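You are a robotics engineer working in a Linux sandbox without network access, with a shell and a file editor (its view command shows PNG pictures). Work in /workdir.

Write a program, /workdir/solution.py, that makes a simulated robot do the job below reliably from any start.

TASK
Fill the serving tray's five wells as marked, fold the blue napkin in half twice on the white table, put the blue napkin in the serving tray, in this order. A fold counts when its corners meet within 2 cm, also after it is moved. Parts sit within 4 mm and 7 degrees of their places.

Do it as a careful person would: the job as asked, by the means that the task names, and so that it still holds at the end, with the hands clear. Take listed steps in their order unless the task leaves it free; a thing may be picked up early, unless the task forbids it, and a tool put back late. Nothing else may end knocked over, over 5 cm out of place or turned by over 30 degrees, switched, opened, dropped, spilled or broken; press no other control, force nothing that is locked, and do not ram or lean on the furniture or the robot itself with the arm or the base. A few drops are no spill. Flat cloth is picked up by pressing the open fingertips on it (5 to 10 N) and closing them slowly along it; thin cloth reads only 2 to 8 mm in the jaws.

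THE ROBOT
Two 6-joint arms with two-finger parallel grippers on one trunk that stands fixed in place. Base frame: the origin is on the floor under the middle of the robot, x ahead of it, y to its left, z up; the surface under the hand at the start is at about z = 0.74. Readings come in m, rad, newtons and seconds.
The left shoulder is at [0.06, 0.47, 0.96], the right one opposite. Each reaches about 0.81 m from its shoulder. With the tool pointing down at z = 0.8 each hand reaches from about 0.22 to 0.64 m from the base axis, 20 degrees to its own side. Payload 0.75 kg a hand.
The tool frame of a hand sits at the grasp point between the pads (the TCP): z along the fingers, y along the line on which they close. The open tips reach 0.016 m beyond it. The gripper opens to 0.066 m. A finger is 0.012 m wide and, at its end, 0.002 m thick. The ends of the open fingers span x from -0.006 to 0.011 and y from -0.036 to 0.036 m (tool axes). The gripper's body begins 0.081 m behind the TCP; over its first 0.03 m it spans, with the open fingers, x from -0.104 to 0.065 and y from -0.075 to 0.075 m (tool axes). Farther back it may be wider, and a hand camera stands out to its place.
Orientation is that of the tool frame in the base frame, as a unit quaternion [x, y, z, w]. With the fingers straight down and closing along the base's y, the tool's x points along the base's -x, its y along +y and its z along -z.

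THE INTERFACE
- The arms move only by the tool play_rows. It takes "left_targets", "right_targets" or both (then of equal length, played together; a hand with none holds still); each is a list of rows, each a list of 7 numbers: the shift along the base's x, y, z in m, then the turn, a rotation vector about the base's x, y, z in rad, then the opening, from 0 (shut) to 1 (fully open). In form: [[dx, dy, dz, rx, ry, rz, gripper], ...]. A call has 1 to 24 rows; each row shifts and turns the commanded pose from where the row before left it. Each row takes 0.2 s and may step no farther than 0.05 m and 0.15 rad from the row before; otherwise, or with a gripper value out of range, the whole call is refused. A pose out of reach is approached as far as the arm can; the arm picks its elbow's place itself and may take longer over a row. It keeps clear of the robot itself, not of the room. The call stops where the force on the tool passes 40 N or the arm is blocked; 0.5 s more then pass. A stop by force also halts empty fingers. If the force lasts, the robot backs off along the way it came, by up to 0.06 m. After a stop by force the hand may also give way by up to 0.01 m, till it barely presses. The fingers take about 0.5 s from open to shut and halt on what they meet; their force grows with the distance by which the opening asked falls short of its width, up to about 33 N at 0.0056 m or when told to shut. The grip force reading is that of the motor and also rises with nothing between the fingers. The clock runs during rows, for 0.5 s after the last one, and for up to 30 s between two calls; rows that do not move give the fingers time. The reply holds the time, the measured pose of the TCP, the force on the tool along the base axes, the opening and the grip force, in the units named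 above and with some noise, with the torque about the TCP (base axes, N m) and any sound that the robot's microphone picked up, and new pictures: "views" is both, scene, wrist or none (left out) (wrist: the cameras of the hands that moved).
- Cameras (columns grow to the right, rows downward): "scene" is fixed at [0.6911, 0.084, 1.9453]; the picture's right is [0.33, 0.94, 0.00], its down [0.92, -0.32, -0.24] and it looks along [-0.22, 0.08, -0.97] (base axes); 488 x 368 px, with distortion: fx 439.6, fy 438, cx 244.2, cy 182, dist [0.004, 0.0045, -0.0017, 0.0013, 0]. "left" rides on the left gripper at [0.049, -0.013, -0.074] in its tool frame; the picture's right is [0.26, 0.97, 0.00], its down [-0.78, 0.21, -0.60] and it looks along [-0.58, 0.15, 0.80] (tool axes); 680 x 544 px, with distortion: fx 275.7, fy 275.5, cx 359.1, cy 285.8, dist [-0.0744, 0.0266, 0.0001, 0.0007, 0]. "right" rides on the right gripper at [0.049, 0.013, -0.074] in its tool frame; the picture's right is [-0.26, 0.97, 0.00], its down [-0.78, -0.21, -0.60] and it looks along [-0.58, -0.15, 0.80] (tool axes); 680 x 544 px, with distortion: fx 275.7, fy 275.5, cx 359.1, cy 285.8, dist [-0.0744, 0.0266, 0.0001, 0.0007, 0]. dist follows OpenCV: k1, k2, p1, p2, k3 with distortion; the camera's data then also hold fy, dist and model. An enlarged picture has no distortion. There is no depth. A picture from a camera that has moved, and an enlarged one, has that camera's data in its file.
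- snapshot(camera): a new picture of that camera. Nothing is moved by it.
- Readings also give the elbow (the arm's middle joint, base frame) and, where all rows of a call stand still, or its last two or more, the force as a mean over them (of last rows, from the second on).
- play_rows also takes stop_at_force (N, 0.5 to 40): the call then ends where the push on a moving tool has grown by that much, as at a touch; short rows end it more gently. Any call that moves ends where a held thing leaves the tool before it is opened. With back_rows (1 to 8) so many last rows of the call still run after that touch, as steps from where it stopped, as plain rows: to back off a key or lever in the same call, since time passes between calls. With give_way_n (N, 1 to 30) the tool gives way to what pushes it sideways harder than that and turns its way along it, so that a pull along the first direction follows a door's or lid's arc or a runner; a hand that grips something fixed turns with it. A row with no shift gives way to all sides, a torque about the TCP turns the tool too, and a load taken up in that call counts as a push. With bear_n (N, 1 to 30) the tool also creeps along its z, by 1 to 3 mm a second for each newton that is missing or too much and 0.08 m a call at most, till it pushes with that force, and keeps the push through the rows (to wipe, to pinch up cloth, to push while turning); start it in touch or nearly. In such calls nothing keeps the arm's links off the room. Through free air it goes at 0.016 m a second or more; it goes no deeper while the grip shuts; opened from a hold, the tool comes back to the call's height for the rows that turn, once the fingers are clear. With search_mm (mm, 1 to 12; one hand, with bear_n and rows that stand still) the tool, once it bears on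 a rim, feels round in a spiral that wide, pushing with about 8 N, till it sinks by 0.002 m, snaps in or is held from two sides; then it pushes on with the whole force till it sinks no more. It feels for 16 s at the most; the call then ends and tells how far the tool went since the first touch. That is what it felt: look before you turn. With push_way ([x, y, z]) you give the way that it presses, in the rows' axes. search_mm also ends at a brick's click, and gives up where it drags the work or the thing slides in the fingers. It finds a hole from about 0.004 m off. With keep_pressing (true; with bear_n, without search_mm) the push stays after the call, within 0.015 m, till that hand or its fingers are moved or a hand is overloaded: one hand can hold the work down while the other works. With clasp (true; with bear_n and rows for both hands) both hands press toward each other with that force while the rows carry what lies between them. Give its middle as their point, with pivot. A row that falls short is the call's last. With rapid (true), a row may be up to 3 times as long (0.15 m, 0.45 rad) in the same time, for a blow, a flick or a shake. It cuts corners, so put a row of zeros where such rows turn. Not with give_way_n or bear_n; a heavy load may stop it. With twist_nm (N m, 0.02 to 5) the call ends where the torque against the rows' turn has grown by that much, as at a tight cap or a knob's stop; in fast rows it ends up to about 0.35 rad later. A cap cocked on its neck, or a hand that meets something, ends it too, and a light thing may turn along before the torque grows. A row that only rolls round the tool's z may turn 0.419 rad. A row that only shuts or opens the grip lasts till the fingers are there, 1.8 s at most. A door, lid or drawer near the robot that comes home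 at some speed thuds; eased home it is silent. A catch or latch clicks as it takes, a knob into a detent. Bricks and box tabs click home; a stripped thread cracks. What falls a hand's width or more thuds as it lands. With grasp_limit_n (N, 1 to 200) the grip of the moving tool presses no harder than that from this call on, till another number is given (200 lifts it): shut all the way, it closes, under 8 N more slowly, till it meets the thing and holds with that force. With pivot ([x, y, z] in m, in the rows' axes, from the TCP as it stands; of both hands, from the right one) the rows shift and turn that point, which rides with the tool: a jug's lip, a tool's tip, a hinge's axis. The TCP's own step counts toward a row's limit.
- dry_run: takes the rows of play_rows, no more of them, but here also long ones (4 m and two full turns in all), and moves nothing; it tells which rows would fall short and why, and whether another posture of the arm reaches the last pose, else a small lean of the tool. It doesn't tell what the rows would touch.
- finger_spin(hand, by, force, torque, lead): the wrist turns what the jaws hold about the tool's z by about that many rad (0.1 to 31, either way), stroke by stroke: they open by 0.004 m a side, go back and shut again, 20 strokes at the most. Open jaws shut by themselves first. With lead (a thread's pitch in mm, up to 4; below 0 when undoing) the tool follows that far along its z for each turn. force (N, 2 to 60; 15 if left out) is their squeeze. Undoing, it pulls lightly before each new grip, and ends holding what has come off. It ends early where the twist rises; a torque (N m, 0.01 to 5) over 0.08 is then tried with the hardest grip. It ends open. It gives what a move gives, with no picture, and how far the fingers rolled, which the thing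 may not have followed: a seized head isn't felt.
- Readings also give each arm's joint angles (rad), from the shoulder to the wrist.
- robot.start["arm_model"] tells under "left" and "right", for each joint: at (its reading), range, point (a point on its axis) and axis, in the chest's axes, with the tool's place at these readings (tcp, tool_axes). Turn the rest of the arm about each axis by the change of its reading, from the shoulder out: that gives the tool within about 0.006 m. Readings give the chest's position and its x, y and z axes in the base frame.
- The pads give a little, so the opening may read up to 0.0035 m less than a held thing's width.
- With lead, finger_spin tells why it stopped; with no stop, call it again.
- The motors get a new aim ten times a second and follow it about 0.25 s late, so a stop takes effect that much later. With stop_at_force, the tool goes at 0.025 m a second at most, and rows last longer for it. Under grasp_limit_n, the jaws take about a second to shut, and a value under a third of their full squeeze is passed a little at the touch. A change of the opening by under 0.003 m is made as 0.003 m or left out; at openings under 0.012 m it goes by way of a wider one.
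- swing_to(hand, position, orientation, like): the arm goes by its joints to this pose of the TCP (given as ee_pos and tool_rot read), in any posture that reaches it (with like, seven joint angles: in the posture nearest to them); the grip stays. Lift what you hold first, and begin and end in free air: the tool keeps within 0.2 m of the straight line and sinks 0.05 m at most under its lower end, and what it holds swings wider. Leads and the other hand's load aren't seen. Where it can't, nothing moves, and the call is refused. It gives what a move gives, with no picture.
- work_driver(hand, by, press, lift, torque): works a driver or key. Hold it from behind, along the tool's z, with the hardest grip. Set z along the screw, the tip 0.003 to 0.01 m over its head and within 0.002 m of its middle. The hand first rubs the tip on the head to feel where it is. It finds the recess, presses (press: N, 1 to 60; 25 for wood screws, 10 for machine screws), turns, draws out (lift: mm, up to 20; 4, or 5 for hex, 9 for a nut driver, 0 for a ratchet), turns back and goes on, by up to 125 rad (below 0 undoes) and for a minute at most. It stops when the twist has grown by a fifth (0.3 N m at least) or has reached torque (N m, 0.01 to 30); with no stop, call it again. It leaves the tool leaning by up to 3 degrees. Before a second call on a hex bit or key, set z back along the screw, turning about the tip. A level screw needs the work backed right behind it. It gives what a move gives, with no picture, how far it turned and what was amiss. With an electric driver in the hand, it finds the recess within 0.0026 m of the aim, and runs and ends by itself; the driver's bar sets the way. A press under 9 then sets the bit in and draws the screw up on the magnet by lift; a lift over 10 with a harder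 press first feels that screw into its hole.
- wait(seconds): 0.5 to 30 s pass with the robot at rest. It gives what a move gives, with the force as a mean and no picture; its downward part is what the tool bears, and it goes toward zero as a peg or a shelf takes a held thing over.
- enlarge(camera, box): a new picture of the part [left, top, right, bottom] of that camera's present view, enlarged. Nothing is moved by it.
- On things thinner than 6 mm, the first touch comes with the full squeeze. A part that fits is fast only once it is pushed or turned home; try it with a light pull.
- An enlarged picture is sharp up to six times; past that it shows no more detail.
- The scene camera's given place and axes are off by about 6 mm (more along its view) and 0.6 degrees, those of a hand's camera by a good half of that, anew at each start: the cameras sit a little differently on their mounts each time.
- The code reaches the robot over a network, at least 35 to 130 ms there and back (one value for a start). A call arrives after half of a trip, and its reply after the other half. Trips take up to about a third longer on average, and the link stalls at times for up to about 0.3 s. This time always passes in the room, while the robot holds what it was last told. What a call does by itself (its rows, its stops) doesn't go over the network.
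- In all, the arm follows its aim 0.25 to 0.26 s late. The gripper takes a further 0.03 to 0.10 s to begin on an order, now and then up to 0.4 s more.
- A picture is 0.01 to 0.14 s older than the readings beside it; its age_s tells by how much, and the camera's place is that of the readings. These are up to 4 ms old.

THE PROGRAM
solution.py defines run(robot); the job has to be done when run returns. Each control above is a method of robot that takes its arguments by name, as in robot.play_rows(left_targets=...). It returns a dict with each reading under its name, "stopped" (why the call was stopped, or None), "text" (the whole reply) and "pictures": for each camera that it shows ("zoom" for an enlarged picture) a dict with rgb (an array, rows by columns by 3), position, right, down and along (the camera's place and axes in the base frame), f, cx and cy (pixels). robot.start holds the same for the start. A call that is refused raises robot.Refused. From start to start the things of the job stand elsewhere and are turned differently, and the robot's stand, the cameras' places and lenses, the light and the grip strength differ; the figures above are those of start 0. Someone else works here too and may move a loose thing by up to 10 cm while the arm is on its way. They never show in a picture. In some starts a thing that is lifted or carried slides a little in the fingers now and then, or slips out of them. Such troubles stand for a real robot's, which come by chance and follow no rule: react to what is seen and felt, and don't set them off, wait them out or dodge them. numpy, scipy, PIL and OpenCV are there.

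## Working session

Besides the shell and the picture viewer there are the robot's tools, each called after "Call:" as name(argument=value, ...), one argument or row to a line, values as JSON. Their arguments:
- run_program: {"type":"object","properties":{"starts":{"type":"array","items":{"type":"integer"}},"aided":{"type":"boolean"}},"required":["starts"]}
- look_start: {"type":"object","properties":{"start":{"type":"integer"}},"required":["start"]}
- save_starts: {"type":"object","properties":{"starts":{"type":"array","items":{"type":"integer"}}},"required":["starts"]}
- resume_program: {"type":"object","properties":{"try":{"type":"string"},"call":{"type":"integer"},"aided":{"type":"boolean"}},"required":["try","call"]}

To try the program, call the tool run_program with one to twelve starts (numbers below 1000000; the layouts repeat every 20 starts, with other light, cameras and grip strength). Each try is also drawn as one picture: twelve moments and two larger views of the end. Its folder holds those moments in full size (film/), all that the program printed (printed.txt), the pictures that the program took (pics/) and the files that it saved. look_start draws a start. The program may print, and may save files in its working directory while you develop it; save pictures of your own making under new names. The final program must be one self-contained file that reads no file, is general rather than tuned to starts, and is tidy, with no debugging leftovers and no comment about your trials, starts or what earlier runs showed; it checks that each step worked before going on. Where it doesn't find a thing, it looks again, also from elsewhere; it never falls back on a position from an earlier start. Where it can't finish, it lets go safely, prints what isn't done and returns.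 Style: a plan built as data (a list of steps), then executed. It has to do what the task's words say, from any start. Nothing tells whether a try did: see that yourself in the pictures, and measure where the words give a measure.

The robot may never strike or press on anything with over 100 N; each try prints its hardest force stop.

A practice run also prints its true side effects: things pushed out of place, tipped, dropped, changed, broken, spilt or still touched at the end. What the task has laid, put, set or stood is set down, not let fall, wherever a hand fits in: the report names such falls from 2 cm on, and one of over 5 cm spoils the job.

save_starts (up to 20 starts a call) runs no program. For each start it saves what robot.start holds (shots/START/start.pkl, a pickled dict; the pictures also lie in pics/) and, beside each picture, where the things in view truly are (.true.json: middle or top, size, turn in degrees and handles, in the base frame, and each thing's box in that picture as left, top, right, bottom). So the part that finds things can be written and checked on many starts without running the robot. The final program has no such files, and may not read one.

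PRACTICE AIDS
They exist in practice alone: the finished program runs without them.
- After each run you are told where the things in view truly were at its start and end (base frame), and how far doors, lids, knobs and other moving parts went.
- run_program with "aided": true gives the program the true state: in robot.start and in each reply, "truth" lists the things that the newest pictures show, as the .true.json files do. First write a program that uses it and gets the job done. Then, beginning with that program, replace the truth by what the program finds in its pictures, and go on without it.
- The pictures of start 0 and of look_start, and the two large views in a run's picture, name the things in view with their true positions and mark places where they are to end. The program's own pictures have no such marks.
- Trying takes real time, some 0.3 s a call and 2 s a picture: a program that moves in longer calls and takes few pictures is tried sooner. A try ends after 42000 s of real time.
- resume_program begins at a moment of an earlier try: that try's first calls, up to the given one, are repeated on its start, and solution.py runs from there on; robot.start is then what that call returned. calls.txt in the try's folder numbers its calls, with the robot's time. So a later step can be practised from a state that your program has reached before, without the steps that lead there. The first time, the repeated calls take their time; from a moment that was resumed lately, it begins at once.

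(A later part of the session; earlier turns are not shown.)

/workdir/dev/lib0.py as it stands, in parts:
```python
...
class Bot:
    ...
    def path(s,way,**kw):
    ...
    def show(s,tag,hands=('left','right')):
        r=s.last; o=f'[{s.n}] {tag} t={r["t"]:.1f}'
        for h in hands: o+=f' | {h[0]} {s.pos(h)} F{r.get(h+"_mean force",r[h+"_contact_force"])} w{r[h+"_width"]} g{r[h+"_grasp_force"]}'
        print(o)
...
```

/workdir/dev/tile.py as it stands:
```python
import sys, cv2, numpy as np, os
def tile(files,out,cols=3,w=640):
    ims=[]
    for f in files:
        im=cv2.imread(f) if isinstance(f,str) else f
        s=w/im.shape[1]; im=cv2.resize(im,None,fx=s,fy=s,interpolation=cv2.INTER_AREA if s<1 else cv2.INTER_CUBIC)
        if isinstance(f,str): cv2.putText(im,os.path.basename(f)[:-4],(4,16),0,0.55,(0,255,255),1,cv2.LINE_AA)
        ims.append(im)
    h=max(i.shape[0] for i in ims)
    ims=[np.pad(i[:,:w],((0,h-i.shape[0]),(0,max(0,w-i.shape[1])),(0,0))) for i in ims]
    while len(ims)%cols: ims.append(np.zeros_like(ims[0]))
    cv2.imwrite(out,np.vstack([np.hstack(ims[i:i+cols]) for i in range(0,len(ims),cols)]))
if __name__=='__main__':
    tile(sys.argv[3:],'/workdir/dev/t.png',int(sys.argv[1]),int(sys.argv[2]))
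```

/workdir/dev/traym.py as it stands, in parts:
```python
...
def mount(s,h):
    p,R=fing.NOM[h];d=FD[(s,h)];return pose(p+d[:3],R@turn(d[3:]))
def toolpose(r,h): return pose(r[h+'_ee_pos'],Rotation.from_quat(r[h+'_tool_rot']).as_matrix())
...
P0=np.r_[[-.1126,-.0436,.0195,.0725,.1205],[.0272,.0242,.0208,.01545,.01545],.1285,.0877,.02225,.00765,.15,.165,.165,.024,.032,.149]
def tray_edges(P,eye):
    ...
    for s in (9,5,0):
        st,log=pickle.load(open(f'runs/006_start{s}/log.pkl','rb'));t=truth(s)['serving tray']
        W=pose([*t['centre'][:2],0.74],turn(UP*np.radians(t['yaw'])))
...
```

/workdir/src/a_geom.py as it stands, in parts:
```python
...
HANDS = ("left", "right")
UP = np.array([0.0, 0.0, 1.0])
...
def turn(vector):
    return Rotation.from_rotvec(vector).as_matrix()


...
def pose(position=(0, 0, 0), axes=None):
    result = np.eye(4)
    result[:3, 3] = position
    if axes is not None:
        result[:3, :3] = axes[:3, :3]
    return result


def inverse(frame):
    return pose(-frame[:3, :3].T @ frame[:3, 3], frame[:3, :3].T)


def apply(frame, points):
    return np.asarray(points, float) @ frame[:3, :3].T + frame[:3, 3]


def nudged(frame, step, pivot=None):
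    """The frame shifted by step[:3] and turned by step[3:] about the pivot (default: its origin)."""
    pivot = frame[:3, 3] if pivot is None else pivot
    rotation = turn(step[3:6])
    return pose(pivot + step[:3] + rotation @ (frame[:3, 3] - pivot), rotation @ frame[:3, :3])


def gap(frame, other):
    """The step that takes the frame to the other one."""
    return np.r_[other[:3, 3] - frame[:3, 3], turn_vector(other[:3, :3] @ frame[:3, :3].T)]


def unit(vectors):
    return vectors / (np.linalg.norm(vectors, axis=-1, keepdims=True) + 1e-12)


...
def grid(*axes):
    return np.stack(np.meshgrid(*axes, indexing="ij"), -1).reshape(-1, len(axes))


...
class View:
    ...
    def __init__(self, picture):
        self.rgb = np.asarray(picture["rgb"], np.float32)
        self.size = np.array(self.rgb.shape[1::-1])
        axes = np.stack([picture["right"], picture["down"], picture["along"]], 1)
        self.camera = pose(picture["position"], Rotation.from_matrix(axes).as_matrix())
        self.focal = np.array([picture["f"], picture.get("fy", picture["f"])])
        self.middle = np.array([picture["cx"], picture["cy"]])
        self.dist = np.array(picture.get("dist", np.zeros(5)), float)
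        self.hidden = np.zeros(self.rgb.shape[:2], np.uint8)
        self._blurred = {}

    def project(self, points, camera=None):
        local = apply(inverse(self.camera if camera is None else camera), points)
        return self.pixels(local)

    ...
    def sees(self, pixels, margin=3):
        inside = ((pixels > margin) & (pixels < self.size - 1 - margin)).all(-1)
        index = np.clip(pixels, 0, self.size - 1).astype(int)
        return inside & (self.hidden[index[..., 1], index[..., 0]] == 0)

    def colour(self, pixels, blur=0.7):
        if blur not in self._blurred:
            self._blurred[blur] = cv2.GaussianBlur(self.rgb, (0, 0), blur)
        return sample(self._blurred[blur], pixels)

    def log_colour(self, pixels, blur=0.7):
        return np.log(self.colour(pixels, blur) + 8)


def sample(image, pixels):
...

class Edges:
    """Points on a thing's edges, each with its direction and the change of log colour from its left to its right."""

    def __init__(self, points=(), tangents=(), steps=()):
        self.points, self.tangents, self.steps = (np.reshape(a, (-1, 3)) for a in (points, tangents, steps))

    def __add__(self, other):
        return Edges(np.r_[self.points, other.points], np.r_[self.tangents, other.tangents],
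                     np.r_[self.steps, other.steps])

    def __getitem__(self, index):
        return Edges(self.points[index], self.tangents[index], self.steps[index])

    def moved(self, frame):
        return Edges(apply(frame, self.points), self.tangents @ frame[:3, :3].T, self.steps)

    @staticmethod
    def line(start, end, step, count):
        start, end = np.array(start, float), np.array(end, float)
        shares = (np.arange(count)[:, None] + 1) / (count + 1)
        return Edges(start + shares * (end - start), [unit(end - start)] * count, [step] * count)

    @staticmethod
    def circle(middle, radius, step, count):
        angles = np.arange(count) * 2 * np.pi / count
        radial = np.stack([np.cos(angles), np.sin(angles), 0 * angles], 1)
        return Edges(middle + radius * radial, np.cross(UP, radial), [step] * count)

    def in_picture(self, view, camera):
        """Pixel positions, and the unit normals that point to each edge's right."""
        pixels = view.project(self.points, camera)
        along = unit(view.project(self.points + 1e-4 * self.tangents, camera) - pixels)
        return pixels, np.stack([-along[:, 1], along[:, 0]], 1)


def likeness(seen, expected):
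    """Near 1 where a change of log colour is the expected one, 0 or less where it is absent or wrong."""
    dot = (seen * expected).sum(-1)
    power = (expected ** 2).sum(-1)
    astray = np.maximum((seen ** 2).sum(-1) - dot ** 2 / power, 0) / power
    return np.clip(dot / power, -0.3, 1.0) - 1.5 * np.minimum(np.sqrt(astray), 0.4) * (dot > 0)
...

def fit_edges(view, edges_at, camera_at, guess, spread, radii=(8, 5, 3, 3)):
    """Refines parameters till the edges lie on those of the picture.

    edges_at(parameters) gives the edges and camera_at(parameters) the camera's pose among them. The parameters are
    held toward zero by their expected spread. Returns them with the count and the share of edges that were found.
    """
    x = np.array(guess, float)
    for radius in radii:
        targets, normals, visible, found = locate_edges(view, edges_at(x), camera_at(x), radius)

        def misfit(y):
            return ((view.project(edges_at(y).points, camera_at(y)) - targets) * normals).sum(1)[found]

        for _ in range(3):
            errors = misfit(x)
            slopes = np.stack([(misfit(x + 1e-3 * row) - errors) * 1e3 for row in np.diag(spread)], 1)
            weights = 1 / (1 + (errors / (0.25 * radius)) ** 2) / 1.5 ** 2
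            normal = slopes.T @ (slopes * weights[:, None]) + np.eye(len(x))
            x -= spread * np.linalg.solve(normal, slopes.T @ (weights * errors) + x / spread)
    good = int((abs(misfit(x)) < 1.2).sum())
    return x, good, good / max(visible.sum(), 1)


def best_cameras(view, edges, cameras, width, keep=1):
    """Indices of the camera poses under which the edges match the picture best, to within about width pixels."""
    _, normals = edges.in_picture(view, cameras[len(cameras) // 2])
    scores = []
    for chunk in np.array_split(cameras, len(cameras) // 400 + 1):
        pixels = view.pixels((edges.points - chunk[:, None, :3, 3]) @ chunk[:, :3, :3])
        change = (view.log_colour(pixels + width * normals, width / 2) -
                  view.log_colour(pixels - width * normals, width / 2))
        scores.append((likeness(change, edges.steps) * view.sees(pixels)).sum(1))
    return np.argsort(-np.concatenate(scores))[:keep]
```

View /workdir/dev/t.png

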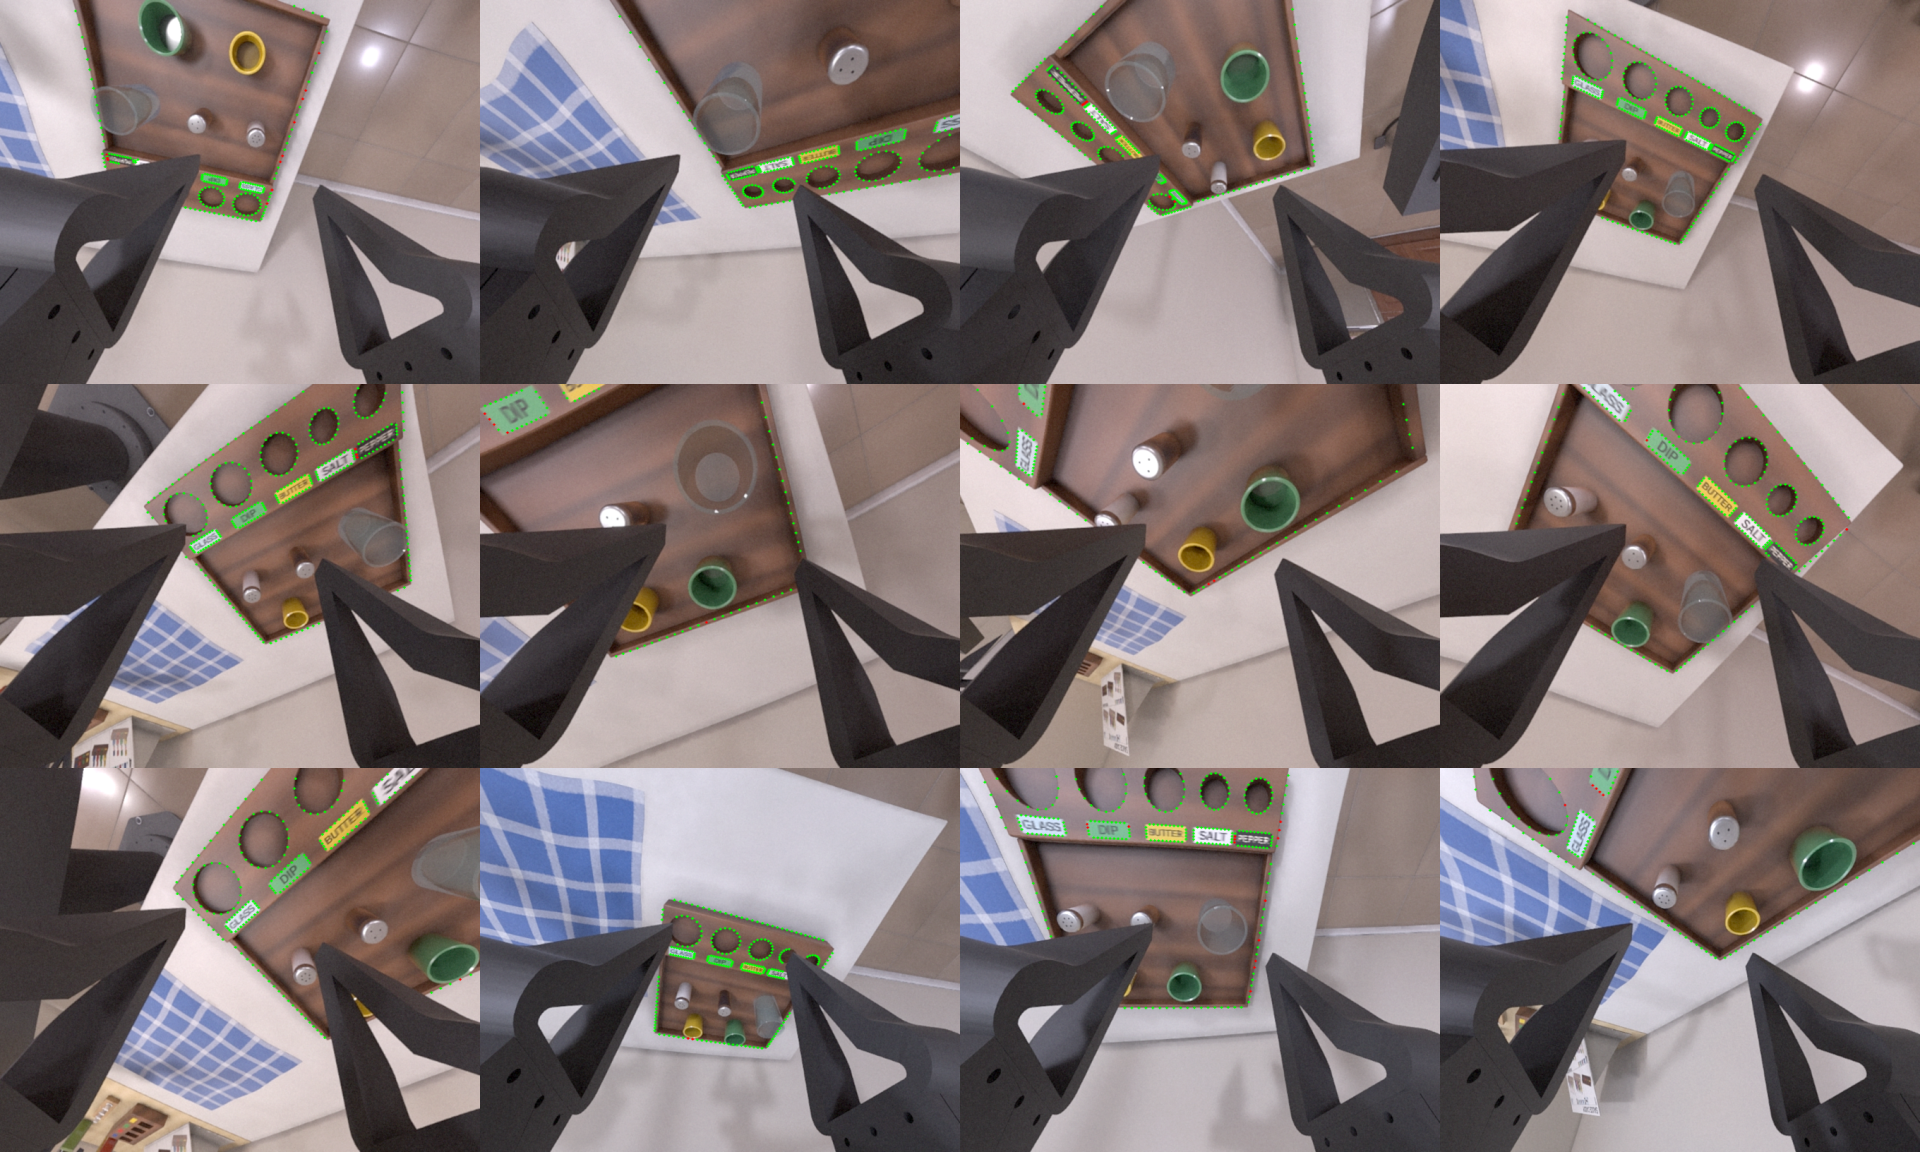

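```bash
cd /workdir; python3 - <<'E'
import re
s=open('src/a_geom.py').read()
a=s.index('class Edges:'); b=s.index('def fit_edges')
s=s[:a]+'''class Edges:
    """Points on a thing's edges, each with its direction and its look.

    A look is the change of log colour from the edge's left to its right, then the least brightness of its lighter
    side as a share of the picture's white.
    """

    def __init__(self, points=(), tangents=(), looks=()):
        self.points, self.tangents = np.reshape(points, (-1, 3)), np.reshape(tangents, (-1, 3))
        self.looks = np.reshape(looks, (-1, 4))

    def __len__(self):
        return len(self.points)

    def __add__(self, other):
        return Edges(np.r_[self.points, other.points], np.r_[self.tangents, other.tangents],
                     np.r_[self.looks, other.looks])

    def __getitem__(self, index):
        return Edges(self.points[index], self.tangents[index], self.looks[index])

    def moved(self, frame):
        return Edges(apply(frame, self.points), self.tangents @ frame[:3, :3].T, self.looks)

    @staticmethod
    def line(start, end, look, count):
        start, end = np.array(start, float), np.array(end, float)
        shares = (np.arange(count)[:, None] + 1) / (count + 1)
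        return Edges(start + shares * (end - start), [unit(end - start)] * count, [look] * count)

    @staticmethod
    def circle(middle, radius, look, count):
        angles = np.arange(count) * 2 * np.pi / count
        radial = np.stack([np.cos(angles), np.sin(angles), 0 * angles], 1)
        return Edges(middle + radius * radial, np.cross(UP, radial), [look] * count)

    def in_picture(self, view, camera):
        """Pixel positions, and the unit normals that point to each edge's right."""
        pixels = view.project(self.points, camera)
        along = unit(view.project(self.points + 1e-4 * self.tangents, camera) - pixels)
        return pixels, np.stack([-along[:, 1], along[:, 0]], 1)


def likeness(view, left, right, looks):
    """Near 1 where the colours left and right of an edge have the expected look, 0 or less where they don't."""
    seen, expected = np.log((right + 8) / (left + 8)), looks[..., :3]
    dot = np.einsum("...i,...i", seen, expected)
    power = (expected ** 2).sum(-1)
    astray = np.maximum(np.einsum("...i,...i", seen, seen) - dot ** 2 / power, 0) / power
    score = np.clip(dot / power, -0.3, 1.0) - 1.5 * np.minimum(np.sqrt(astray), 0.4) * (dot > 0)
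    light = np.maximum(left[..., 1], right[..., 1]) >= looks[..., 3] * view.white
    return np.where(light, score, np.minimum(score, 0))


def locate_edges(view, edges, camera, radius):
    """Where each edge lies in the picture, sought along its normal; also which were in view and which were found."""
    pixels, normals = edges.in_picture(view, camera)
    offsets = np.arange(-radius - 2, radius + 2.01, 0.5)
    colours = view.colour(pixels[:, None] + normals[:, None] * offsets[:, None])
    score = likeness(view, colours[:, :-8], colours[:, 8:], edges.looks[:, None])
    slope = np.maximum(((colours[:, 6:-2] - colours[:, 2:-6]) * unit(edges.looks[:, None, :3])).sum(-1), 0)
    offsets = offsets[4:-4]
    merit = np.maximum(score, 0) * np.sqrt(slope) * np.exp(-0.5 * (offsets / (radius + 1)) ** 2)
    best = merit.argmax(1)
    near = slope * (abs(offsets - offsets[best][:, None]) <= 2)
    weights = np.maximum(near - 0.6 * near.max(1, keepdims=True), 0) + 1e-9 * (offsets == offsets[best][:, None])
    shift = (weights * offsets).sum(1) / weights.sum(1)
    visible = view.sees(pixels + 3 * normals) & view.sees(pixels - 3 * normals)
    found = visible & (score[np.arange(len(best)), best] > 0.25) & (abs(shift) < radius - 0.25)
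    return pixels + normals * shift[:, None], normals, visible, found


'''+s[b:]
s=s.replace('''        change = (view.log_colour(pixels + width * normals, width / 2) -
                  view.log_colour(pixels - width * normals, width / 2))
        scores.append((likeness(change, edges.steps) * view.sees(pixels)).sum(1))''','''        left, right = (view.colour(pixels + side * width * normals, width / 2) for side in (-1, 1))
        scores.append((likeness(view, left, right, edges.looks) * view.sees(pixels)).sum(1))''')
s=s.replace('''
    def log_colour(self, pixels, blur=0.7):
        return np.log(self.colour(pixels, blur) + 8)
''','')
s=s.replace('''        self._blurred = {}
''','''        self.white = np.percentile(self.rgb[::4, ::4, 1], 95)
        self._blurred = {}
''')
open('src/a_geom.py','w').write(s)
s=open('dev/traym.py').read()
s=re.sub(r"STEP=dict\(.*\n","STEP=dict(table=[0.5,0.75,0.9,0.5],well=[.45,.5,.5,0],lab=[[-.46,-.77,-.91,.4],[.09,-.54,-.36,.25],[-.64,-.76,-.15,.35],[-.69,-.91,-1.03,.45],[.6,.43,.3,0]])\n",s)
s=s[:s.index("    st={}\n")]+'''
    good=[d for d in data if d[5]>120]
    P=P0.copy();cams=[d[3] for d in good]
    for it in range(4):
        A=np.zeros((len(P),len(P)));bb=np.zeros(len(P));rs=[]
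        for k,d in enumerate(good):
            v=d[2];eye=cams[k][:3,3];E,tag=tray_edges(P,eye)
            x,n,sh=fit_edges(v,lambda x:E,lambda x:nudged(cams[k],x),np.zeros(6),np.r_[[.02]*3,[.1]*3],(4,3));cam=cams[k]=nudged(cams[k],x)
            q,nn,vis,fd=locate_edges(v,E,cam,3)
            f=lambda P,x:((v.project(tray_edges(P,eye)[0].points,nudged(cam,x))-q)*nn).sum(1)[fd]
            r=f(P,np.zeros(6));w=1/np.sqrt(1+(r/.7)**2)
            JP=np.stack([(f(P+e*1e-5,np.zeros(6))-r)*1e5 for e in np.eye(len(P))],1)*w[:,None];JX=np.stack([(f(P,e*1e-5)-r)*1e5 for e in np.eye(6)],1)*w[:,None]
            Q=JP-JX@np.linalg.lstsq(JX,JP,rcond=None)[0];A+=Q.T@Q;bb+=Q.T@(r*w);rs.append(r)
        sg=np.full(len(P),0.003);sg[[14,15,18]]=1e-6;sg[[16,19]]=2e-5
        P=P-np.linalg.solve(A+np.diag(1/sg**2),bb+(P-P0)/sg**2);print(np.median(abs(np.concatenate(rs))),(P*1000).round(2))
    out=[]
    for d,cam in zip(good,cams):
        s,r=d[:2];W=d[4];M=mount(s,'left');g=gap(toolpose(r,'left'),W@cam@inverse(M));print(s,d[5],(g[:3]*1000).round(1),np.degrees(g[3:]).round(1),r['left_joint angles'])
        out.append((s,r,cam,W))
    pickle.dump((P,out),open('dev/trayfits.pkl','wb'))
'''
open('dev/traym.py','w').write(s)
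E
time python3 dev/traym.py | tail -45
```

```text
0 268 0.9 [-1.3 -0.1  0.1] [ 1.   0.7 -2.9]
0 225 0.93 [-1.5 -0.1 -0.9] [ 2.   0.7 -2.7]
0 265 0.87 [-2.4 -1.7 -1.7] [ 1.   0.4 -3.2]
0 166 0.92 [-2.3 -1.4 -0.8] [ 1.1 -0.2 -3.3]
0.24259025683682306 [-112.5   -43.31   19.92   73.13  121.09   27.28   24.31   20.83   15.35   15.25  128.36   87.18   22.31    7.73  150.    165.    164.99   24.16   32.    149.03]
0.20384307610582394 [-112.47  -43.21   20.06   73.33  121.28   27.32   24.35   20.84   15.32   15.2   128.32   87.04   22.34    7.75  150.    165.    164.99   24.22   32.    149.03]
0.19910360794038262 [-112.46  -43.17   20.11   73.39  121.33   27.33   24.36   20.84   15.31   15.19  128.31   87.01   22.34    7.75  150.    165.    164.99   24.23   32.    149.03]
0.19807222151330123 [-112.46  -43.16   20.12   73.41  121.35   27.33   24.36   20.84   15.31   15.18  128.31   86.99   22.35    7.76  150.    165.    164.99   24.23   32.    149.03]
9 175 [-4.1 -0.5 -0.1] [-0.4 -0.8 -2.1] [0.101, -0.003, 0.0, 1.778, -0.002, 1.388, 0.099]
9 246 [-2.  -0.1 -0.3] [ 0.2 -1.5 -1.8] [0.382, 0.141, 0.0, 1.943, 0.218, 0.81, -0.428]
9 250 [-3.   0.7 -0.4] [ 0.1  0.3 -2.4] [0.681, 0.038, 0.0, 1.906, -0.291, 1.239, 1.644]
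9 266 [-0.1  1.5  2.1] [-0.4 -0.7 -2.2] [0.026, 0.503, 0.0, 1.365, 0.229, 1.272, -1.265]
9 179 [-3.   0.   0.7] [-0.6 -0.9 -2.2] [0.096, 0.206, 0.0, 1.815, 0.084, 1.236, 0.288]
9 182 [-2.8 -0.7 -0.3] [-0.8 -0.4 -2.2] [0.4, 0.148, 0.0, 1.861, 0.016, 1.262, -0.812]
9 213 [-3.2  1.2 -0.4] [ 0.2 -0.6 -2.4] [0.421, -0.124, 0.0, 2.096, -0.138, 0.969, 0.525]
9 177 [-3.4  0.6  3.2] [ 0.  -1.1 -1.7] [-0.169, 0.236, 0.0, 1.819, 0.237, 1.133, -0.831]
9 249 [-3.3  0.6  0.4] [-0.6 -0.5 -2.2] [0.082, 0.093, 0.0, 1.92, -0.054, 1.161, -1.063]
9 258 [-0.8  0.4  1.9] [-0.5  0.1 -2.4] [0.435, 0.391, 0.0, 1.388, -0.091, 1.382, -0.953]
9 279 [-0.7  0.4  1.7] [-0.9 -0.  -2.2] [0.26, 0.386, 0.0, 1.421, -0.017, 1.503, -1.101]
9 204 [-2.6  0.7 -0.1] [-0.6 -0.9 -2.3] [0.206, 0.513, 0.0, 1.447, -0.14, 1.274, -0.539]
9 285 [-2.6 -0.7 -1. ] [ 0.2 -0.7 -2. ] [0.468, -0.11, 0.0, 2.105, -0.042, 0.969, -0.325]
9 274 [-0.8  1.1  1.2] [-0.5 -0.9 -2.3] [0.152, 0.426, 0.0, 1.593, 0.14, 1.11, -0.969]
9 276 [-2.7  1.   0.7] [-0.7 -0.6 -2.4] [0.464, 0.222, 0.0, 1.651, 0.012, 1.257, -0.532]
5 312 [-0.4 -0.4  0.8] [-1.9  0.7  2.3] [0.033, -0.209, 0.0, 1.911, 0.0, 1.459, 0.033]
5 286 [-0.3  0.5  0.6] [-1.3  1.3  2.7] [0.353, -0.084, 0.0, 2.021, -0.087, 1.197, -0.597]
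5 246 [ 0.7 -0.8  2. ] [-1.2  0.9  2.7] [0.094, 0.215, 0.0, 1.808, 0.086, 1.236, 0.286]
5 182 [-0.6 -0.5  1.3] [-0.6  1.3  2.8] [0.405, 0.143, 0.0, 1.864, 0.009, 1.26, -0.805]
5 156 [1.5 0.6 1.6] [-2.5  1.2  2.6] [-0.005, -0.077, 0.0, 2.265, 0.497, 0.716, -1.325]
5 180 [-0.9  1.1 -0.8] [-1.1  0.8  3.2] [0.216, -0.103, 0.0, 2.286, -0.307, 0.836, 1.031]
5 222 [-1.   1.8 -0.2] [-1.4  1.4  2.7] [0.471, -0.115, 0.0, 2.103, -0.04, 0.972, -0.325]
5 127 [ 1.8 -0.2  2.8] [-1.4  1.4  2.7] [0.131, 0.422, 0.0, 1.592, 0.119, 1.241, -1.143]
5 152 [ 1.1 -0.5  2.1] [-0.9  1.5  2.5] [0.323, 0.353, 0.0, 1.478, -0.042, 1.435, -1.098]
0 253 [0.6 0.4 0.2] [ 1.3  0.5 -2.9] [0.572, -0.037, 0.0, 1.85, 0.0, 1.349, 0.569]
0 242 [-0.2  0.5  1.7] [ 0.6  1.3 -2.7] [0.147, 0.702, 0.0, 0.883, -0.04, 1.7, -0.084]
0 181 [-1.   0.1  0.8] [ 0.9  0.4 -3.2] [0.031, 0.517, 0.0, 1.347, 0.232, 1.278, -1.26]
0 298 [0.5 0.6 0.7] [ 2.1  1.2 -2.8] [0.407, -0.035, 0.0, 2.192, -0.281, 0.723, 0.555]
0 261 [-1.7 -2.5 -0.9] [ 1.2  0.1 -3.6] [-0.007, -0.096, 0.0, 2.283, 0.504, 0.719, -1.325]
0 171 [-0.7  0.2  0.2] [ 1.  -0.  -3.2] [0.016, 0.51, 0.0, 1.347, 0.431, 1.21, -1.408]
0 225 [0.2 0.1 0.2] [ 1.6  0.8 -3. ] [0.29, 0.51, 0.0, 1.337, -0.009, 1.23, 0.473]
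0 230 [-1.1  0.1  1.2] [ 0.6  0.8 -3.2] [0.134, 0.417, 0.0, 1.593, 0.119, 1.255, -1.14]
0 245 [-2.2 -0.8  0.2] [ 1.1  0.  -3.3] [-0.197, 0.389, 0.0, 1.536, 0.442, 1.14, -1.161]
0 268 [0.3 0.3 1.6] [ 1.1  1.  -2.9] [0.326, 0.358, 0.0, 1.459, -0.04, 1.456, -1.096]
0 225 [-0.4  0.8  0.5] [ 1.8  1.  -2.8] [0.36, 0.112, 0.0, 1.843, -0.25, 1.047, 1.15]
0 265 [-1.8 -0.8 -0.7] [ 1.1  0.5 -3.3] [0.012, 0.281, 0.0, 1.81, 0.216, 0.897, -0.586]
0 166 [-1.3 -0.5  0.1] [ 1.  -0.  -3.4] [0.147, 0.386, 0.0, 1.637, 0.365, 1.026, -1.08]
real	0m38.324s
user	0m37.012s
sys	0m2.093s
```

```bash
cd /workdir; cat > dev/errm.py <<'E'
from traym import *
P,out=pickle.load(open('dev/trayfits.pkl','rb'))
def chain(model,q):
    T=np.eye(4);A=[];Pn=[]
    for i in range(7):
        a=np.array(model['axis'][i]);p=np.array(model['point'][i])+[0,0,0.96]
        if i==2: continue
        A.append(T[:3,:3]@a);Pn.append(apply(T,p));R=turn(a*(q[i]-model['at'][i]));T=T@pose(p-R@p,R)
    return T@pose(np.array(model['tcp'])+[0,0,.96],np.array(model['tool_axes']).T),np.array(A),np.array(Pn)
for s in (9,5,0):
    m=start(s)['arm_model']['left'];rows=[];ys=[];ex=[]
    for ss,r,cam,W in out:
        if ss!=s: continue
        T=toolpose(r,'left');F,A,Pn=chain(m,r['left_joint angles'])
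        g=gap(T,W@cam@inverse(mount(s,'left')))
        J=np.r_[np.cross(A,T[:3,3]-Pn).T,A.T]
        N=np.zeros((6,3));N[0,0]=N[1,1]=1;N[:3,2]=np.cross(UP,T[:3,3]-W[:3,3]);N[5,2]=1
        TT=np.zeros((6,6));TT[:3,:3]=T[:3,:3];TT[3:,3:]=T[:3,:3]
        rows.append((J,N,TT));ys.append(g);ex.append(gap(F,T))
    print('fk-read',np.abs(ex).max(0))
    w=np.tile(np.r_[[1/.0005]*3,[1/.003]*3],len(ys));y=np.concatenate(ys)
    for name,sig in (('joints',[.05,1,1e-6]),('tool',[1e-6,1,.05]),('both',[.05,1,.05])):
        X=np.concatenate([np.hstack(r) for r in rows]);sg=np.r_[[sig[0]]*6,.0004,.0004,.005,[sig[2]]*6]
        x=np.linalg.solve((X.T*w**2)@X+np.diag(1/sg**2),(X.T*w**2)@y);e=(y-X@x).reshape(-1,6)
        print(s,name,np.degrees(x[:6]).round(2),(x[9:12]*1e3).round(1),np.degrees(x[12:]).round(2),'rms',(e[:,:3].std(0)*1e3).round(2),np.degrees(e[:,3:].std(0)).round(2))
E
python3 dev/errm.py
```

```text
fk-read [0.0007 0.0006 0.0005 0.0028 0.0032 0.0023]
9 joints [-0.12 -0.79  1.    0.31 -0.86 -2.81] [0. 0. 0.] [ 0. -0.  0.] rms [0.82 0.66 0.9 ] [0.14 0.31 0.13]
9 tool [ 0. -0. -0.  0. -0. -0.] [ 0.8  0.4 -0.6] [-0.07 -0.65  2.43] rms [0.9  0.73 1.15] [0.32 0.23 0.17]
9 both [ 0.   -0.72  0.81  0.22 -0.6  -1.83] [0.5 0.6 0.4] [ 0.   -0.23  0.85] rms [0.7  0.69 0.92] [0.11 0.26 0.14]
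fk-read [0.0003 0.0005 0.0004 0.0017 0.0011 0.0018]
5 joints [-0.8   0.21 -0.49  1.72  1.08  1.62] [ 0.  0. -0.] [ 0. -0. -0.] rms [0.86 0.66 0.73] [0.21 0.16 0.06]
5 tool [-0.  0.  0.  0.  0.  0.] [ 0.2  0.4 -1.1] [ 1.4  -0.05 -2.63] rms [0.95 0.89 1.09] [0.49 0.77 0.43]
5 both [-0.62  0.28 -0.43  1.62  0.98  1.01] [ 0.4  0.8 -0.8] [ 0.13 -0.07 -0.84] rms [0.67 0.42 0.82] [0.19 0.16 0.06]
fk-read [0.0003 0.0006 0.0005 0.0022 0.0018 0.0012]
0 joints [ 0.24  0.24 -0.53 -0.89  1.33 -2.79] [-0.  0. -0.] [0. 0. 0.] rms [0.66 0.44 0.62] [0.1  0.13 0.06]
0 tool [-0.  0.  0. -0.  0. -0.] [-0.3 -0.6 -0.3] [-0.06  0.97  3.1 ] rms [0.78 0.84 0.78] [0.7  0.44 0.33]
0 both [ 0.25  0.29 -0.39 -0.84  1.11 -1.53] [-0.3  0.2 -1.1] [-0.    0.14  1.3 ] rms [0.49 0.35 0.69] [0.12 0.12 0.06]
```

```bash
cd /workdir; cat > dev/fric.py <<'E'
from traym import *
def chain(model,q):
    T=np.eye(4);A=[];Pn=[]
    for i in range(7):
        a=np.array(model['axis'][i]);p=np.array(model['point'][i])+[0,0,0.96]
        if i==2: continue
        A.append(T[:3,:3]@a);Pn.append(apply(T,p));R=turn(a*(q[i]-model['at'][i]));T=T@pose(p-R@p,R)
    return T@pose(np.array(model['tcp'])+[0,0,.96],np.array(model['tool_axes']).T),np.array(A),np.array(Pn)
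R=[]
for s in (9,5,0):
    st,log=pickle.load(open(f'runs/006_start{s}/log.pkl','rb'))
    for h in HANDS:
        m=st['arm_model'][h];prev=np.array(st[h+'_joint angles'])
        for r in log:
            if 't' not in r: continue
            q=np.array(r[h+'_joint angles']);T=toolpose(r,h);F,A,Pn=chain(m,q);J=np.r_[np.cross(A,T[:3,3]-Pn).T,A.T]
            dq=np.linalg.solve(J,gap(T,pose(*r['cmd'][h])));tau=J.T@np.r_[r.get(h+'_mean force',r[h+'_contact_force']),r[h+'_wrist_torque']]
            mv=np.delete(q-prev,2);prev=q;R.append(np.r_[s,h=='right',dq,tau,mv,np.delete(q,2)])
R=np.array(R)
import matplotlib; matplotlib.use('Agg'); import matplotlib.pyplot as plt
f,ax=plt.subplots(2,6,figsize=(19,7))
for j in range(6):
    c=R[:,0]+R[:,1]*12
    ax[0,j].scatter(R[:,14+j],np.degrees(R[:,2+j]),c=c,cmap='jet');ax[1,j].scatter(np.degrees(R[:,2+j]),R[:,8+j],c=c,cmap='jet');ax[0,j].grid();ax[1,j].grid()
plt.tight_layout();plt.savefig('dev/t.png')
E
python3 dev/fric.py
```

```text
Traceback (most recent call last):
  File "/workdir/dev/fric.py", line 20, in <module>
    import matplotlib; matplotlib.use('Agg'); import matplotlib.pyplot as plt
    ^^^^^^^^^^^^^^^^^
ModuleNotFoundError: No module named 'matplotlib'
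```

View /workdir/dev/t.png

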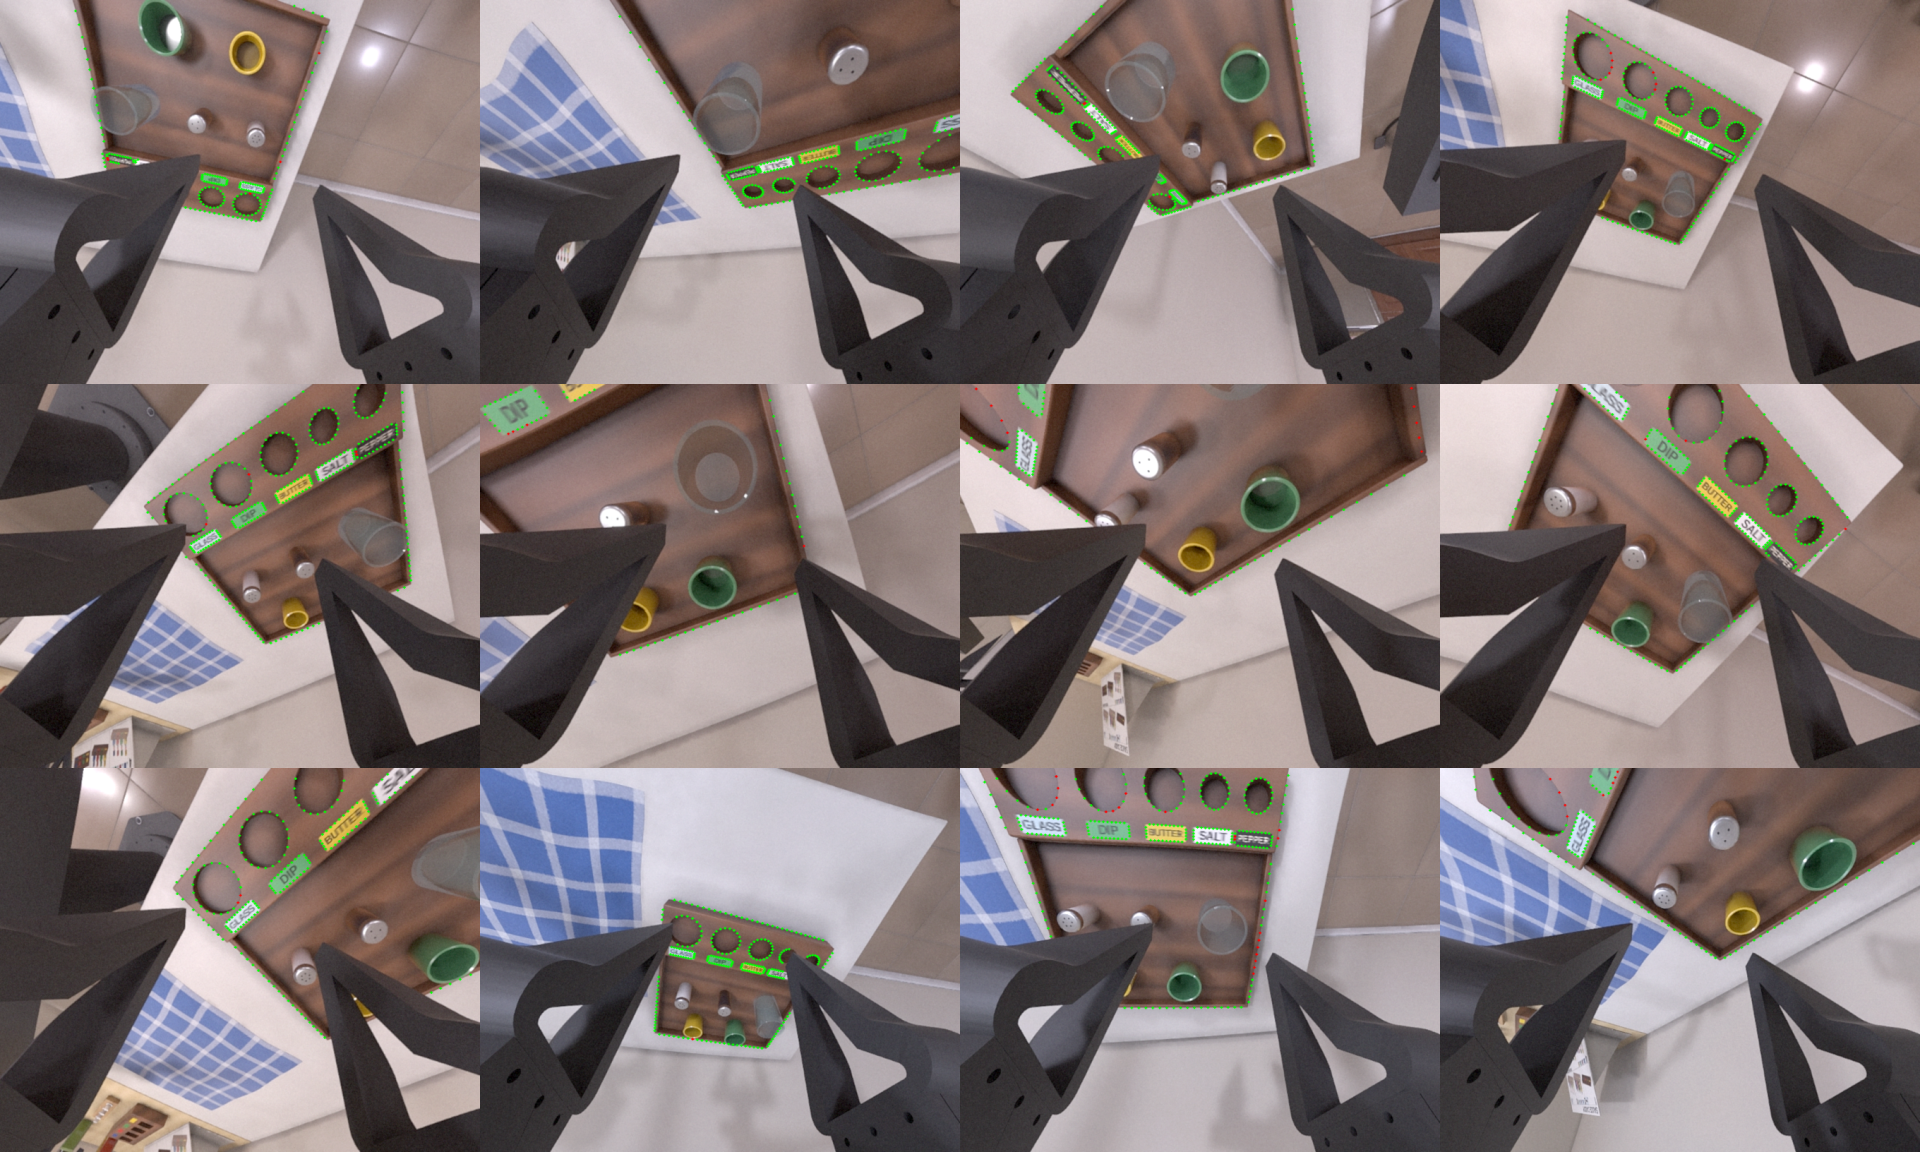

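```bash
cd /workdir; cat >> dev/util.py <<'E'
def scatter(x,y,c=None,title='',w=320,h=300):
    im=np.full((h,w,3),255,np.uint8);x=np.array(x);y=np.array(y)
    fx=lambda v:int(30+(v-x.min())/(np.ptp(x)+1e-12)*(w-40));fy=lambda v:int(h-25-(v-y.min())/(np.ptp(y)+1e-12)*(h-50))
    cv2.line(im,(fx(0),0),(fx(0),h),(200,200,200));cv2.line(im,(0,fy(0)),(w,fy(0)),(200,200,200))
    pal=[(255,0,0),(0,0,255),(0,160,0),(200,0,200),(0,160,200),(100,100,100),(0,0,0)]
    for i in range(len(x)): cv2.circle(im,(fx(x[i]),fy(y[i])),2,pal[int(c[i])%7] if c is not None else pal[0],-1)
    cv2.putText(im,f'{title} y[{y.min():.3g},{y.max():.3g}]',(2,12),0,0.42,(0,0,0));cv2.putText(im,f'x[{x.min():.3g},{x.max():.3g}]',(2,h-5),0,0.42,(0,0,0))
    return im
E
python3 - <<'E'
s=open('/workdir/dev/fric.py').read()
s=s[:s.index('import matplotlib')]+'''c=R[:,1]+2*((R[:,0]>0)*1+(R[:,0]>5))
cv2.imwrite('dev/t.png',np.vstack([np.hstack([scatter(R[:,14+j],np.degrees(R[:,2+j]),c,'lag vs move') for j in range(6)]),np.hstack([scatter(np.degrees(R[:,2+j]),R[:,8+j],c,'tau vs lag') for j in range(6)])]))
'''
open('/workdir/dev/fric.py','w').write(s)
E
python3 dev/fric.py
```

```text
(no output)
```

View /workdir/dev/t.png

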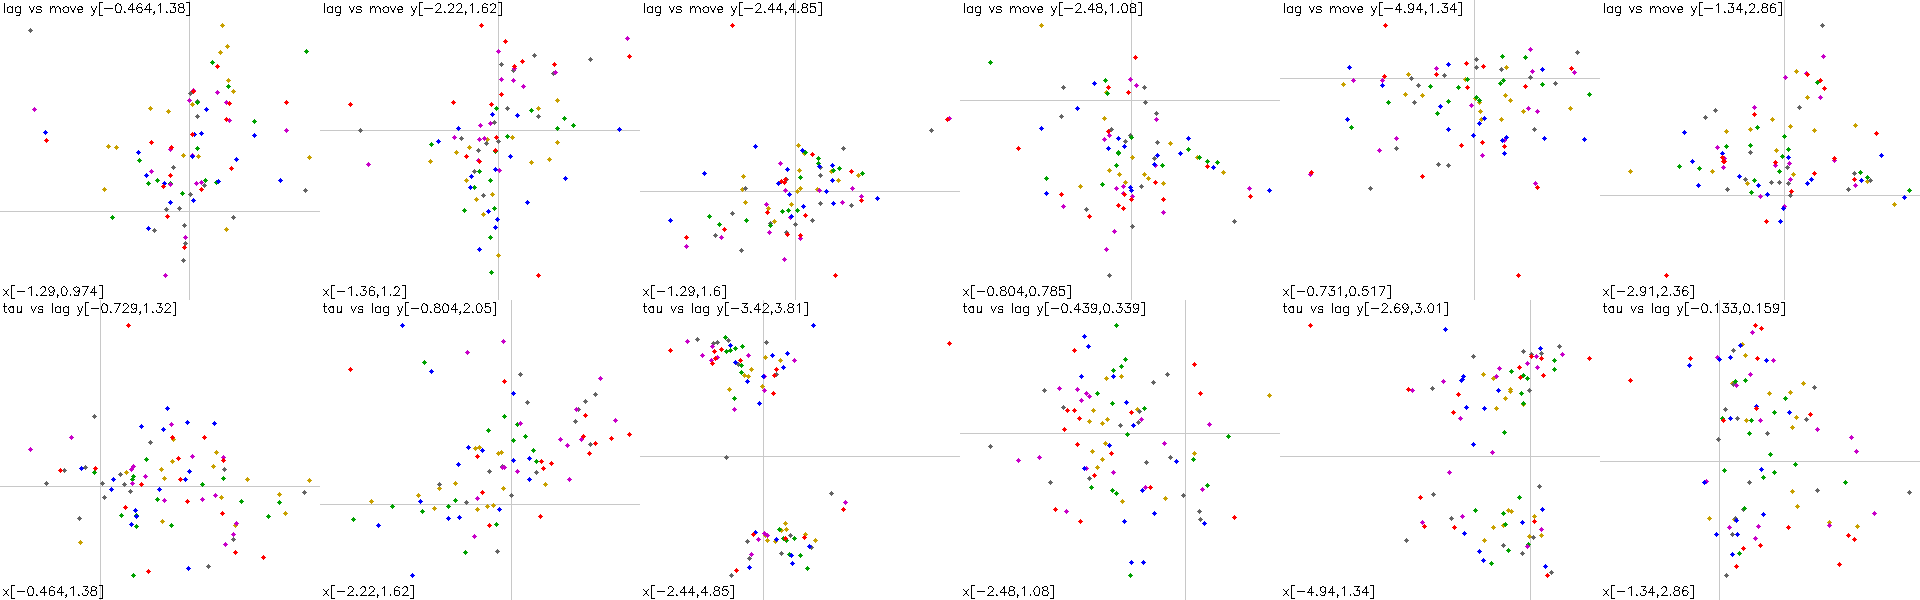

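```bash
cd /workdir; python3 - <<'E'
import sys; sys.path.insert(0,'dev')
from traym import *
for s in (9,):
    st,log=pickle.load(open(f'runs/006_start{s}/log.pkl','rb'))
    for h in HANDS:
        prev=np.array(st[h+'_joint angles']);print(st[h+'_ee_pos'],st[h+'_tool_rot'])
        for r in log:
            if 't' not in r: continue
            q=np.array(r[h+'_joint angles']);T=toolpose(r,h);g=gap(pose(*r['cmd'][h]),T)
            print(T[:3,3].round(3),(g[:3]*1e3).round(1),np.degrees(g[3:]).round(1),r.get(h+'_mean force'),r[h+'_wrist_torque'],np.delete(q-prev,2).round(2));prev=q
E
```

```text
[0.4067, 0.4346, 0.9996] [0.001, 1.0, 0.002, -0.009]
[0.252 0.599 1.002] [ 2.1 -1.1  1.6] [-0.8 -0.2  0.1] None [0.01, 0.01, 0.09] [-0.69 -0.39  0.38  0.    0.01 -0.69]
[0.432 0.287 0.911] [-4.1  3.1 -1.3] [-0.2  0.7  0.3] [-5.41, 2.03, 0.4] [-0.05, 0.14, 0.1] [ 0.97  0.53 -0.22  0.22 -0.58  0.16]
[0.362 0.295 0.956] [-1.4  4.8 -1.6] [ 1.6  0.3 -0.2] [-4.47, 4.46, -1.98] [-0.11, -0.05, -0.1] [ 0.3  -0.1  -0.04 -0.51  0.43  2.07]
[0.544 0.414 0.912] [-3.2  0.6 -2.8] [-1.   1.4  0.2] [-9.83, 0.06, -0.49] [-0.04, -0.06, 0.14] [-0.66  0.46 -0.54  0.52  0.03 -2.91]
[0.424 0.419 0.913] [ 1.5  2.9 -3.6] [0.1 0.4 0.1] [8.81, -0.26, -1.89] [-0.05, -0.03, -0.06] [ 0.07 -0.3   0.45 -0.15 -0.04  1.55]
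[0.381 0.332 0.923] [ 2.2  3.3 -3.1] [-0.6  1.3  0.6] [6.94, -2.54, -1.52] [0.02, -0.09, 0.08] [ 0.3  -0.06  0.05 -0.07  0.03 -1.1 ]
[0.378 0.352 0.954] [ 1.8  3.5 -1.3] [ 0.1  0.2 -0.3] [7.15, -2.18, 0.2] [0.0, 0.11, -0.05] [ 0.02 -0.27  0.24 -0.15 -0.29  1.34]
[0.448 0.493 0.904] [-4.  -0.1  0.7] [-0.9  0.5  0.3] [-7.04, -1.08, -0.04] [0.09, -0.04, 0.06] [-0.59  0.36 -0.28  0.38  0.16 -1.36]
[0.412 0.451 0.926] [ 2.6  3.2 -2.9] [-1.   1.2  0.5] [7.68, -0.48, -1.26] [-0.06, -0.07, 0.09] [ 0.25 -0.14  0.1  -0.29  0.03 -0.23]
[0.484 0.293 0.954] [ 0.2  3.5 -2.1] [-0.6  1.4  0. ] [-8.39, 4.16, -1.45] [-0.08, -0.05, 0.04] [ 0.35  0.3  -0.53 -0.04  0.22  0.11]
[0.473 0.364 0.949] [ 2.7  1.2 -7.7] [-0.7  1.8  0.3] [8.82, -2.83, -0.49] [0.05, -0.09, 0.07] [-0.18 -0.01  0.03  0.07  0.12 -0.15]
[0.515 0.402 0.882] [-2.1  0.6 -1.2] [-0.8  0.9 -0.2] [-6.97, 0.94, 1.0] [-0.02, 0.1, -0.02] [-0.05  0.13  0.03 -0.12 -0.23  0.56]
[0.362 0.325 0.945] [ 3.   4.  -0.7] [-0.3  0.7 -0.2] [6.23, -2.92, 0.19] [0.07, 0.09, -0.07] [ 0.26 -0.62  0.66  0.1  -0.31  0.21]
[0.503 0.377 0.88 ] [-2.7  2.7 -2.5] [-0.9  0.9  0.1] [-7.77, 0.91, 0.04] [0.04, -0.03, 0.04] [-0.32  0.54 -0.51  0.18  0.14 -0.64]
[0.428 0.283 0.95 ] [ 2.8  2.8 -7.2] [-0.5  1.  -0.4] [7.5, -3.77, -0.39] [-0.11, -0.08, -0.07] [ 0.31 -0.2   0.06 -0.13  0.15  0.44]
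[0.2856, 0.0188, 0.9503] [-0.004, 1.0, -0.011, -0.006]
[ 0.25  -0.498  1.009] [0.1 1.7 9.2] [ 1.8  0.1 -0.1] None [0.07, -0.07, -0.09] [-1.29 -1.26  1.41  0.01 -0.16 -1.29]
[ 0.364 -0.148  0.933] [-0.8 -3.4  4.9] [ 0.2 -0.4  0. ] [-5.32, -6.0, -1.27] [0.01, -0.12, 0.12] [ 0.94  0.84 -0.64  0.07 -0.28  1.2 ]
[ 0.455 -0.138  0.906] [-3.7 -1.1  3.2] [ 0.4  1.5 -0.3] [-9.72, -7.1, -1.14] [-0.03, -0.12, -0.06] [-0.13  0.36 -0.51  0.06  0.27 -1.07]
[ 0.389 -0.131  0.84 ] [-1.  -3.6 -2. ] [-0.7  2.5 -0.2] [7.83, 6.17, -2.87] [-0.09, 0.02, -0.04] [ 0.06 -0.14  0.5   0.13 -0.46 -0.74]
[ 0.4   -0.156  0.86 ] [-0.2 -1.8  0.1] [0.2 1.7 0.6] [7.08, 5.09, -2.49] [-0.03, 0.1, 0.06] [ 0.   -0.19  0.26 -0.13 -0.34  0.72]
[ 0.559 -0.132  0.837] [-6.6  0.4  0.9] [0.5 1.2 0.9] [-10.61, -7.45, 1.02] [0.02, -0.02, 0.04] [-0.08  0.49 -0.82 -0.26  0.36  0.28]
[ 0.396 -0.102  0.859] [-1.2 -1.8 -3. ] [-0.6  0.2  0.5] [5.89, 7.9, -2.92] [0.04, 0.05, 0.08] [ 0.35 -0.34  0.58 -0.39 -0.13  1.32]
[ 0.428 -0.178  0.868] [-4.7 -2.4 -4.3] [-0.3  0.9  0.5] [2.49, 2.06, -4.02] [0.04, -0.09, -0.01] [-0.18 -0.04  0.    0.15  0.12 -0.65]
[ 0.367 -0.065  0.852] [-1.3 -4.   4.4] [0.  1.9 0.1] [-4.95, -5.96, 1.14] [-0.12, 0.03, -0.04] [ 0.06  0.08 -0.09  0.58 -0.11 -1.48]
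[ 0.54  -0.203  0.837] [-4.1 -0.1  2.2] [0.2 0.1 0.4] [-11.05, -6.86, 0.53] [0.1, 0.0, 0.07] [-0.29  0.32 -0.55 -0.4   0.46  1.61]
[ 0.494 -0.21   0.843] [-2.1 -2.6 -5.8] [-0.3  0.5  0.1] [11.52, 6.92, -1.88] [-0.07, 0.05, 0.09] [ 0.01 -0.11  0.18  0.08  0.01  0.08]
[ 0.454 -0.162  0.88 ] [-0.2 -0.5 -3.3] [-0.2  0.9 -0.2] [8.57, 6.84, -1.6] [-0.1, 0.05, -0.1] [ 0.12 -0.22  0.26 -0.01 -0.27 -0.25]
[ 0.46  -0.146  0.883] [-4.2  0.2  3.7] [0.1 0.1 0.2] [-9.31, -7.18, -0.37] [-0.05, -0.05, -0.02] [-0.03  0.14 -0.26  0.14  0.25  0.11]
[ 0.504 -0.171  0.897] [-5.5  1.9  3.1] [0.3 0.2 0.8] [-9.84, -6.64, -0.85] [0.07, 0.02, 0.03] [-0.05  0.02 -0.09 -0.12  0.01  0.06]
[ 0.498 -0.209  0.828] [-4.1  0.5 -3.5] [0.  0.9 0.1] [9.6, 6.37, -2.74] [-0.01, 0.08, -0.13] [-0.05 -0.01  0.26 -0.03 -0.25 -0.09]
```

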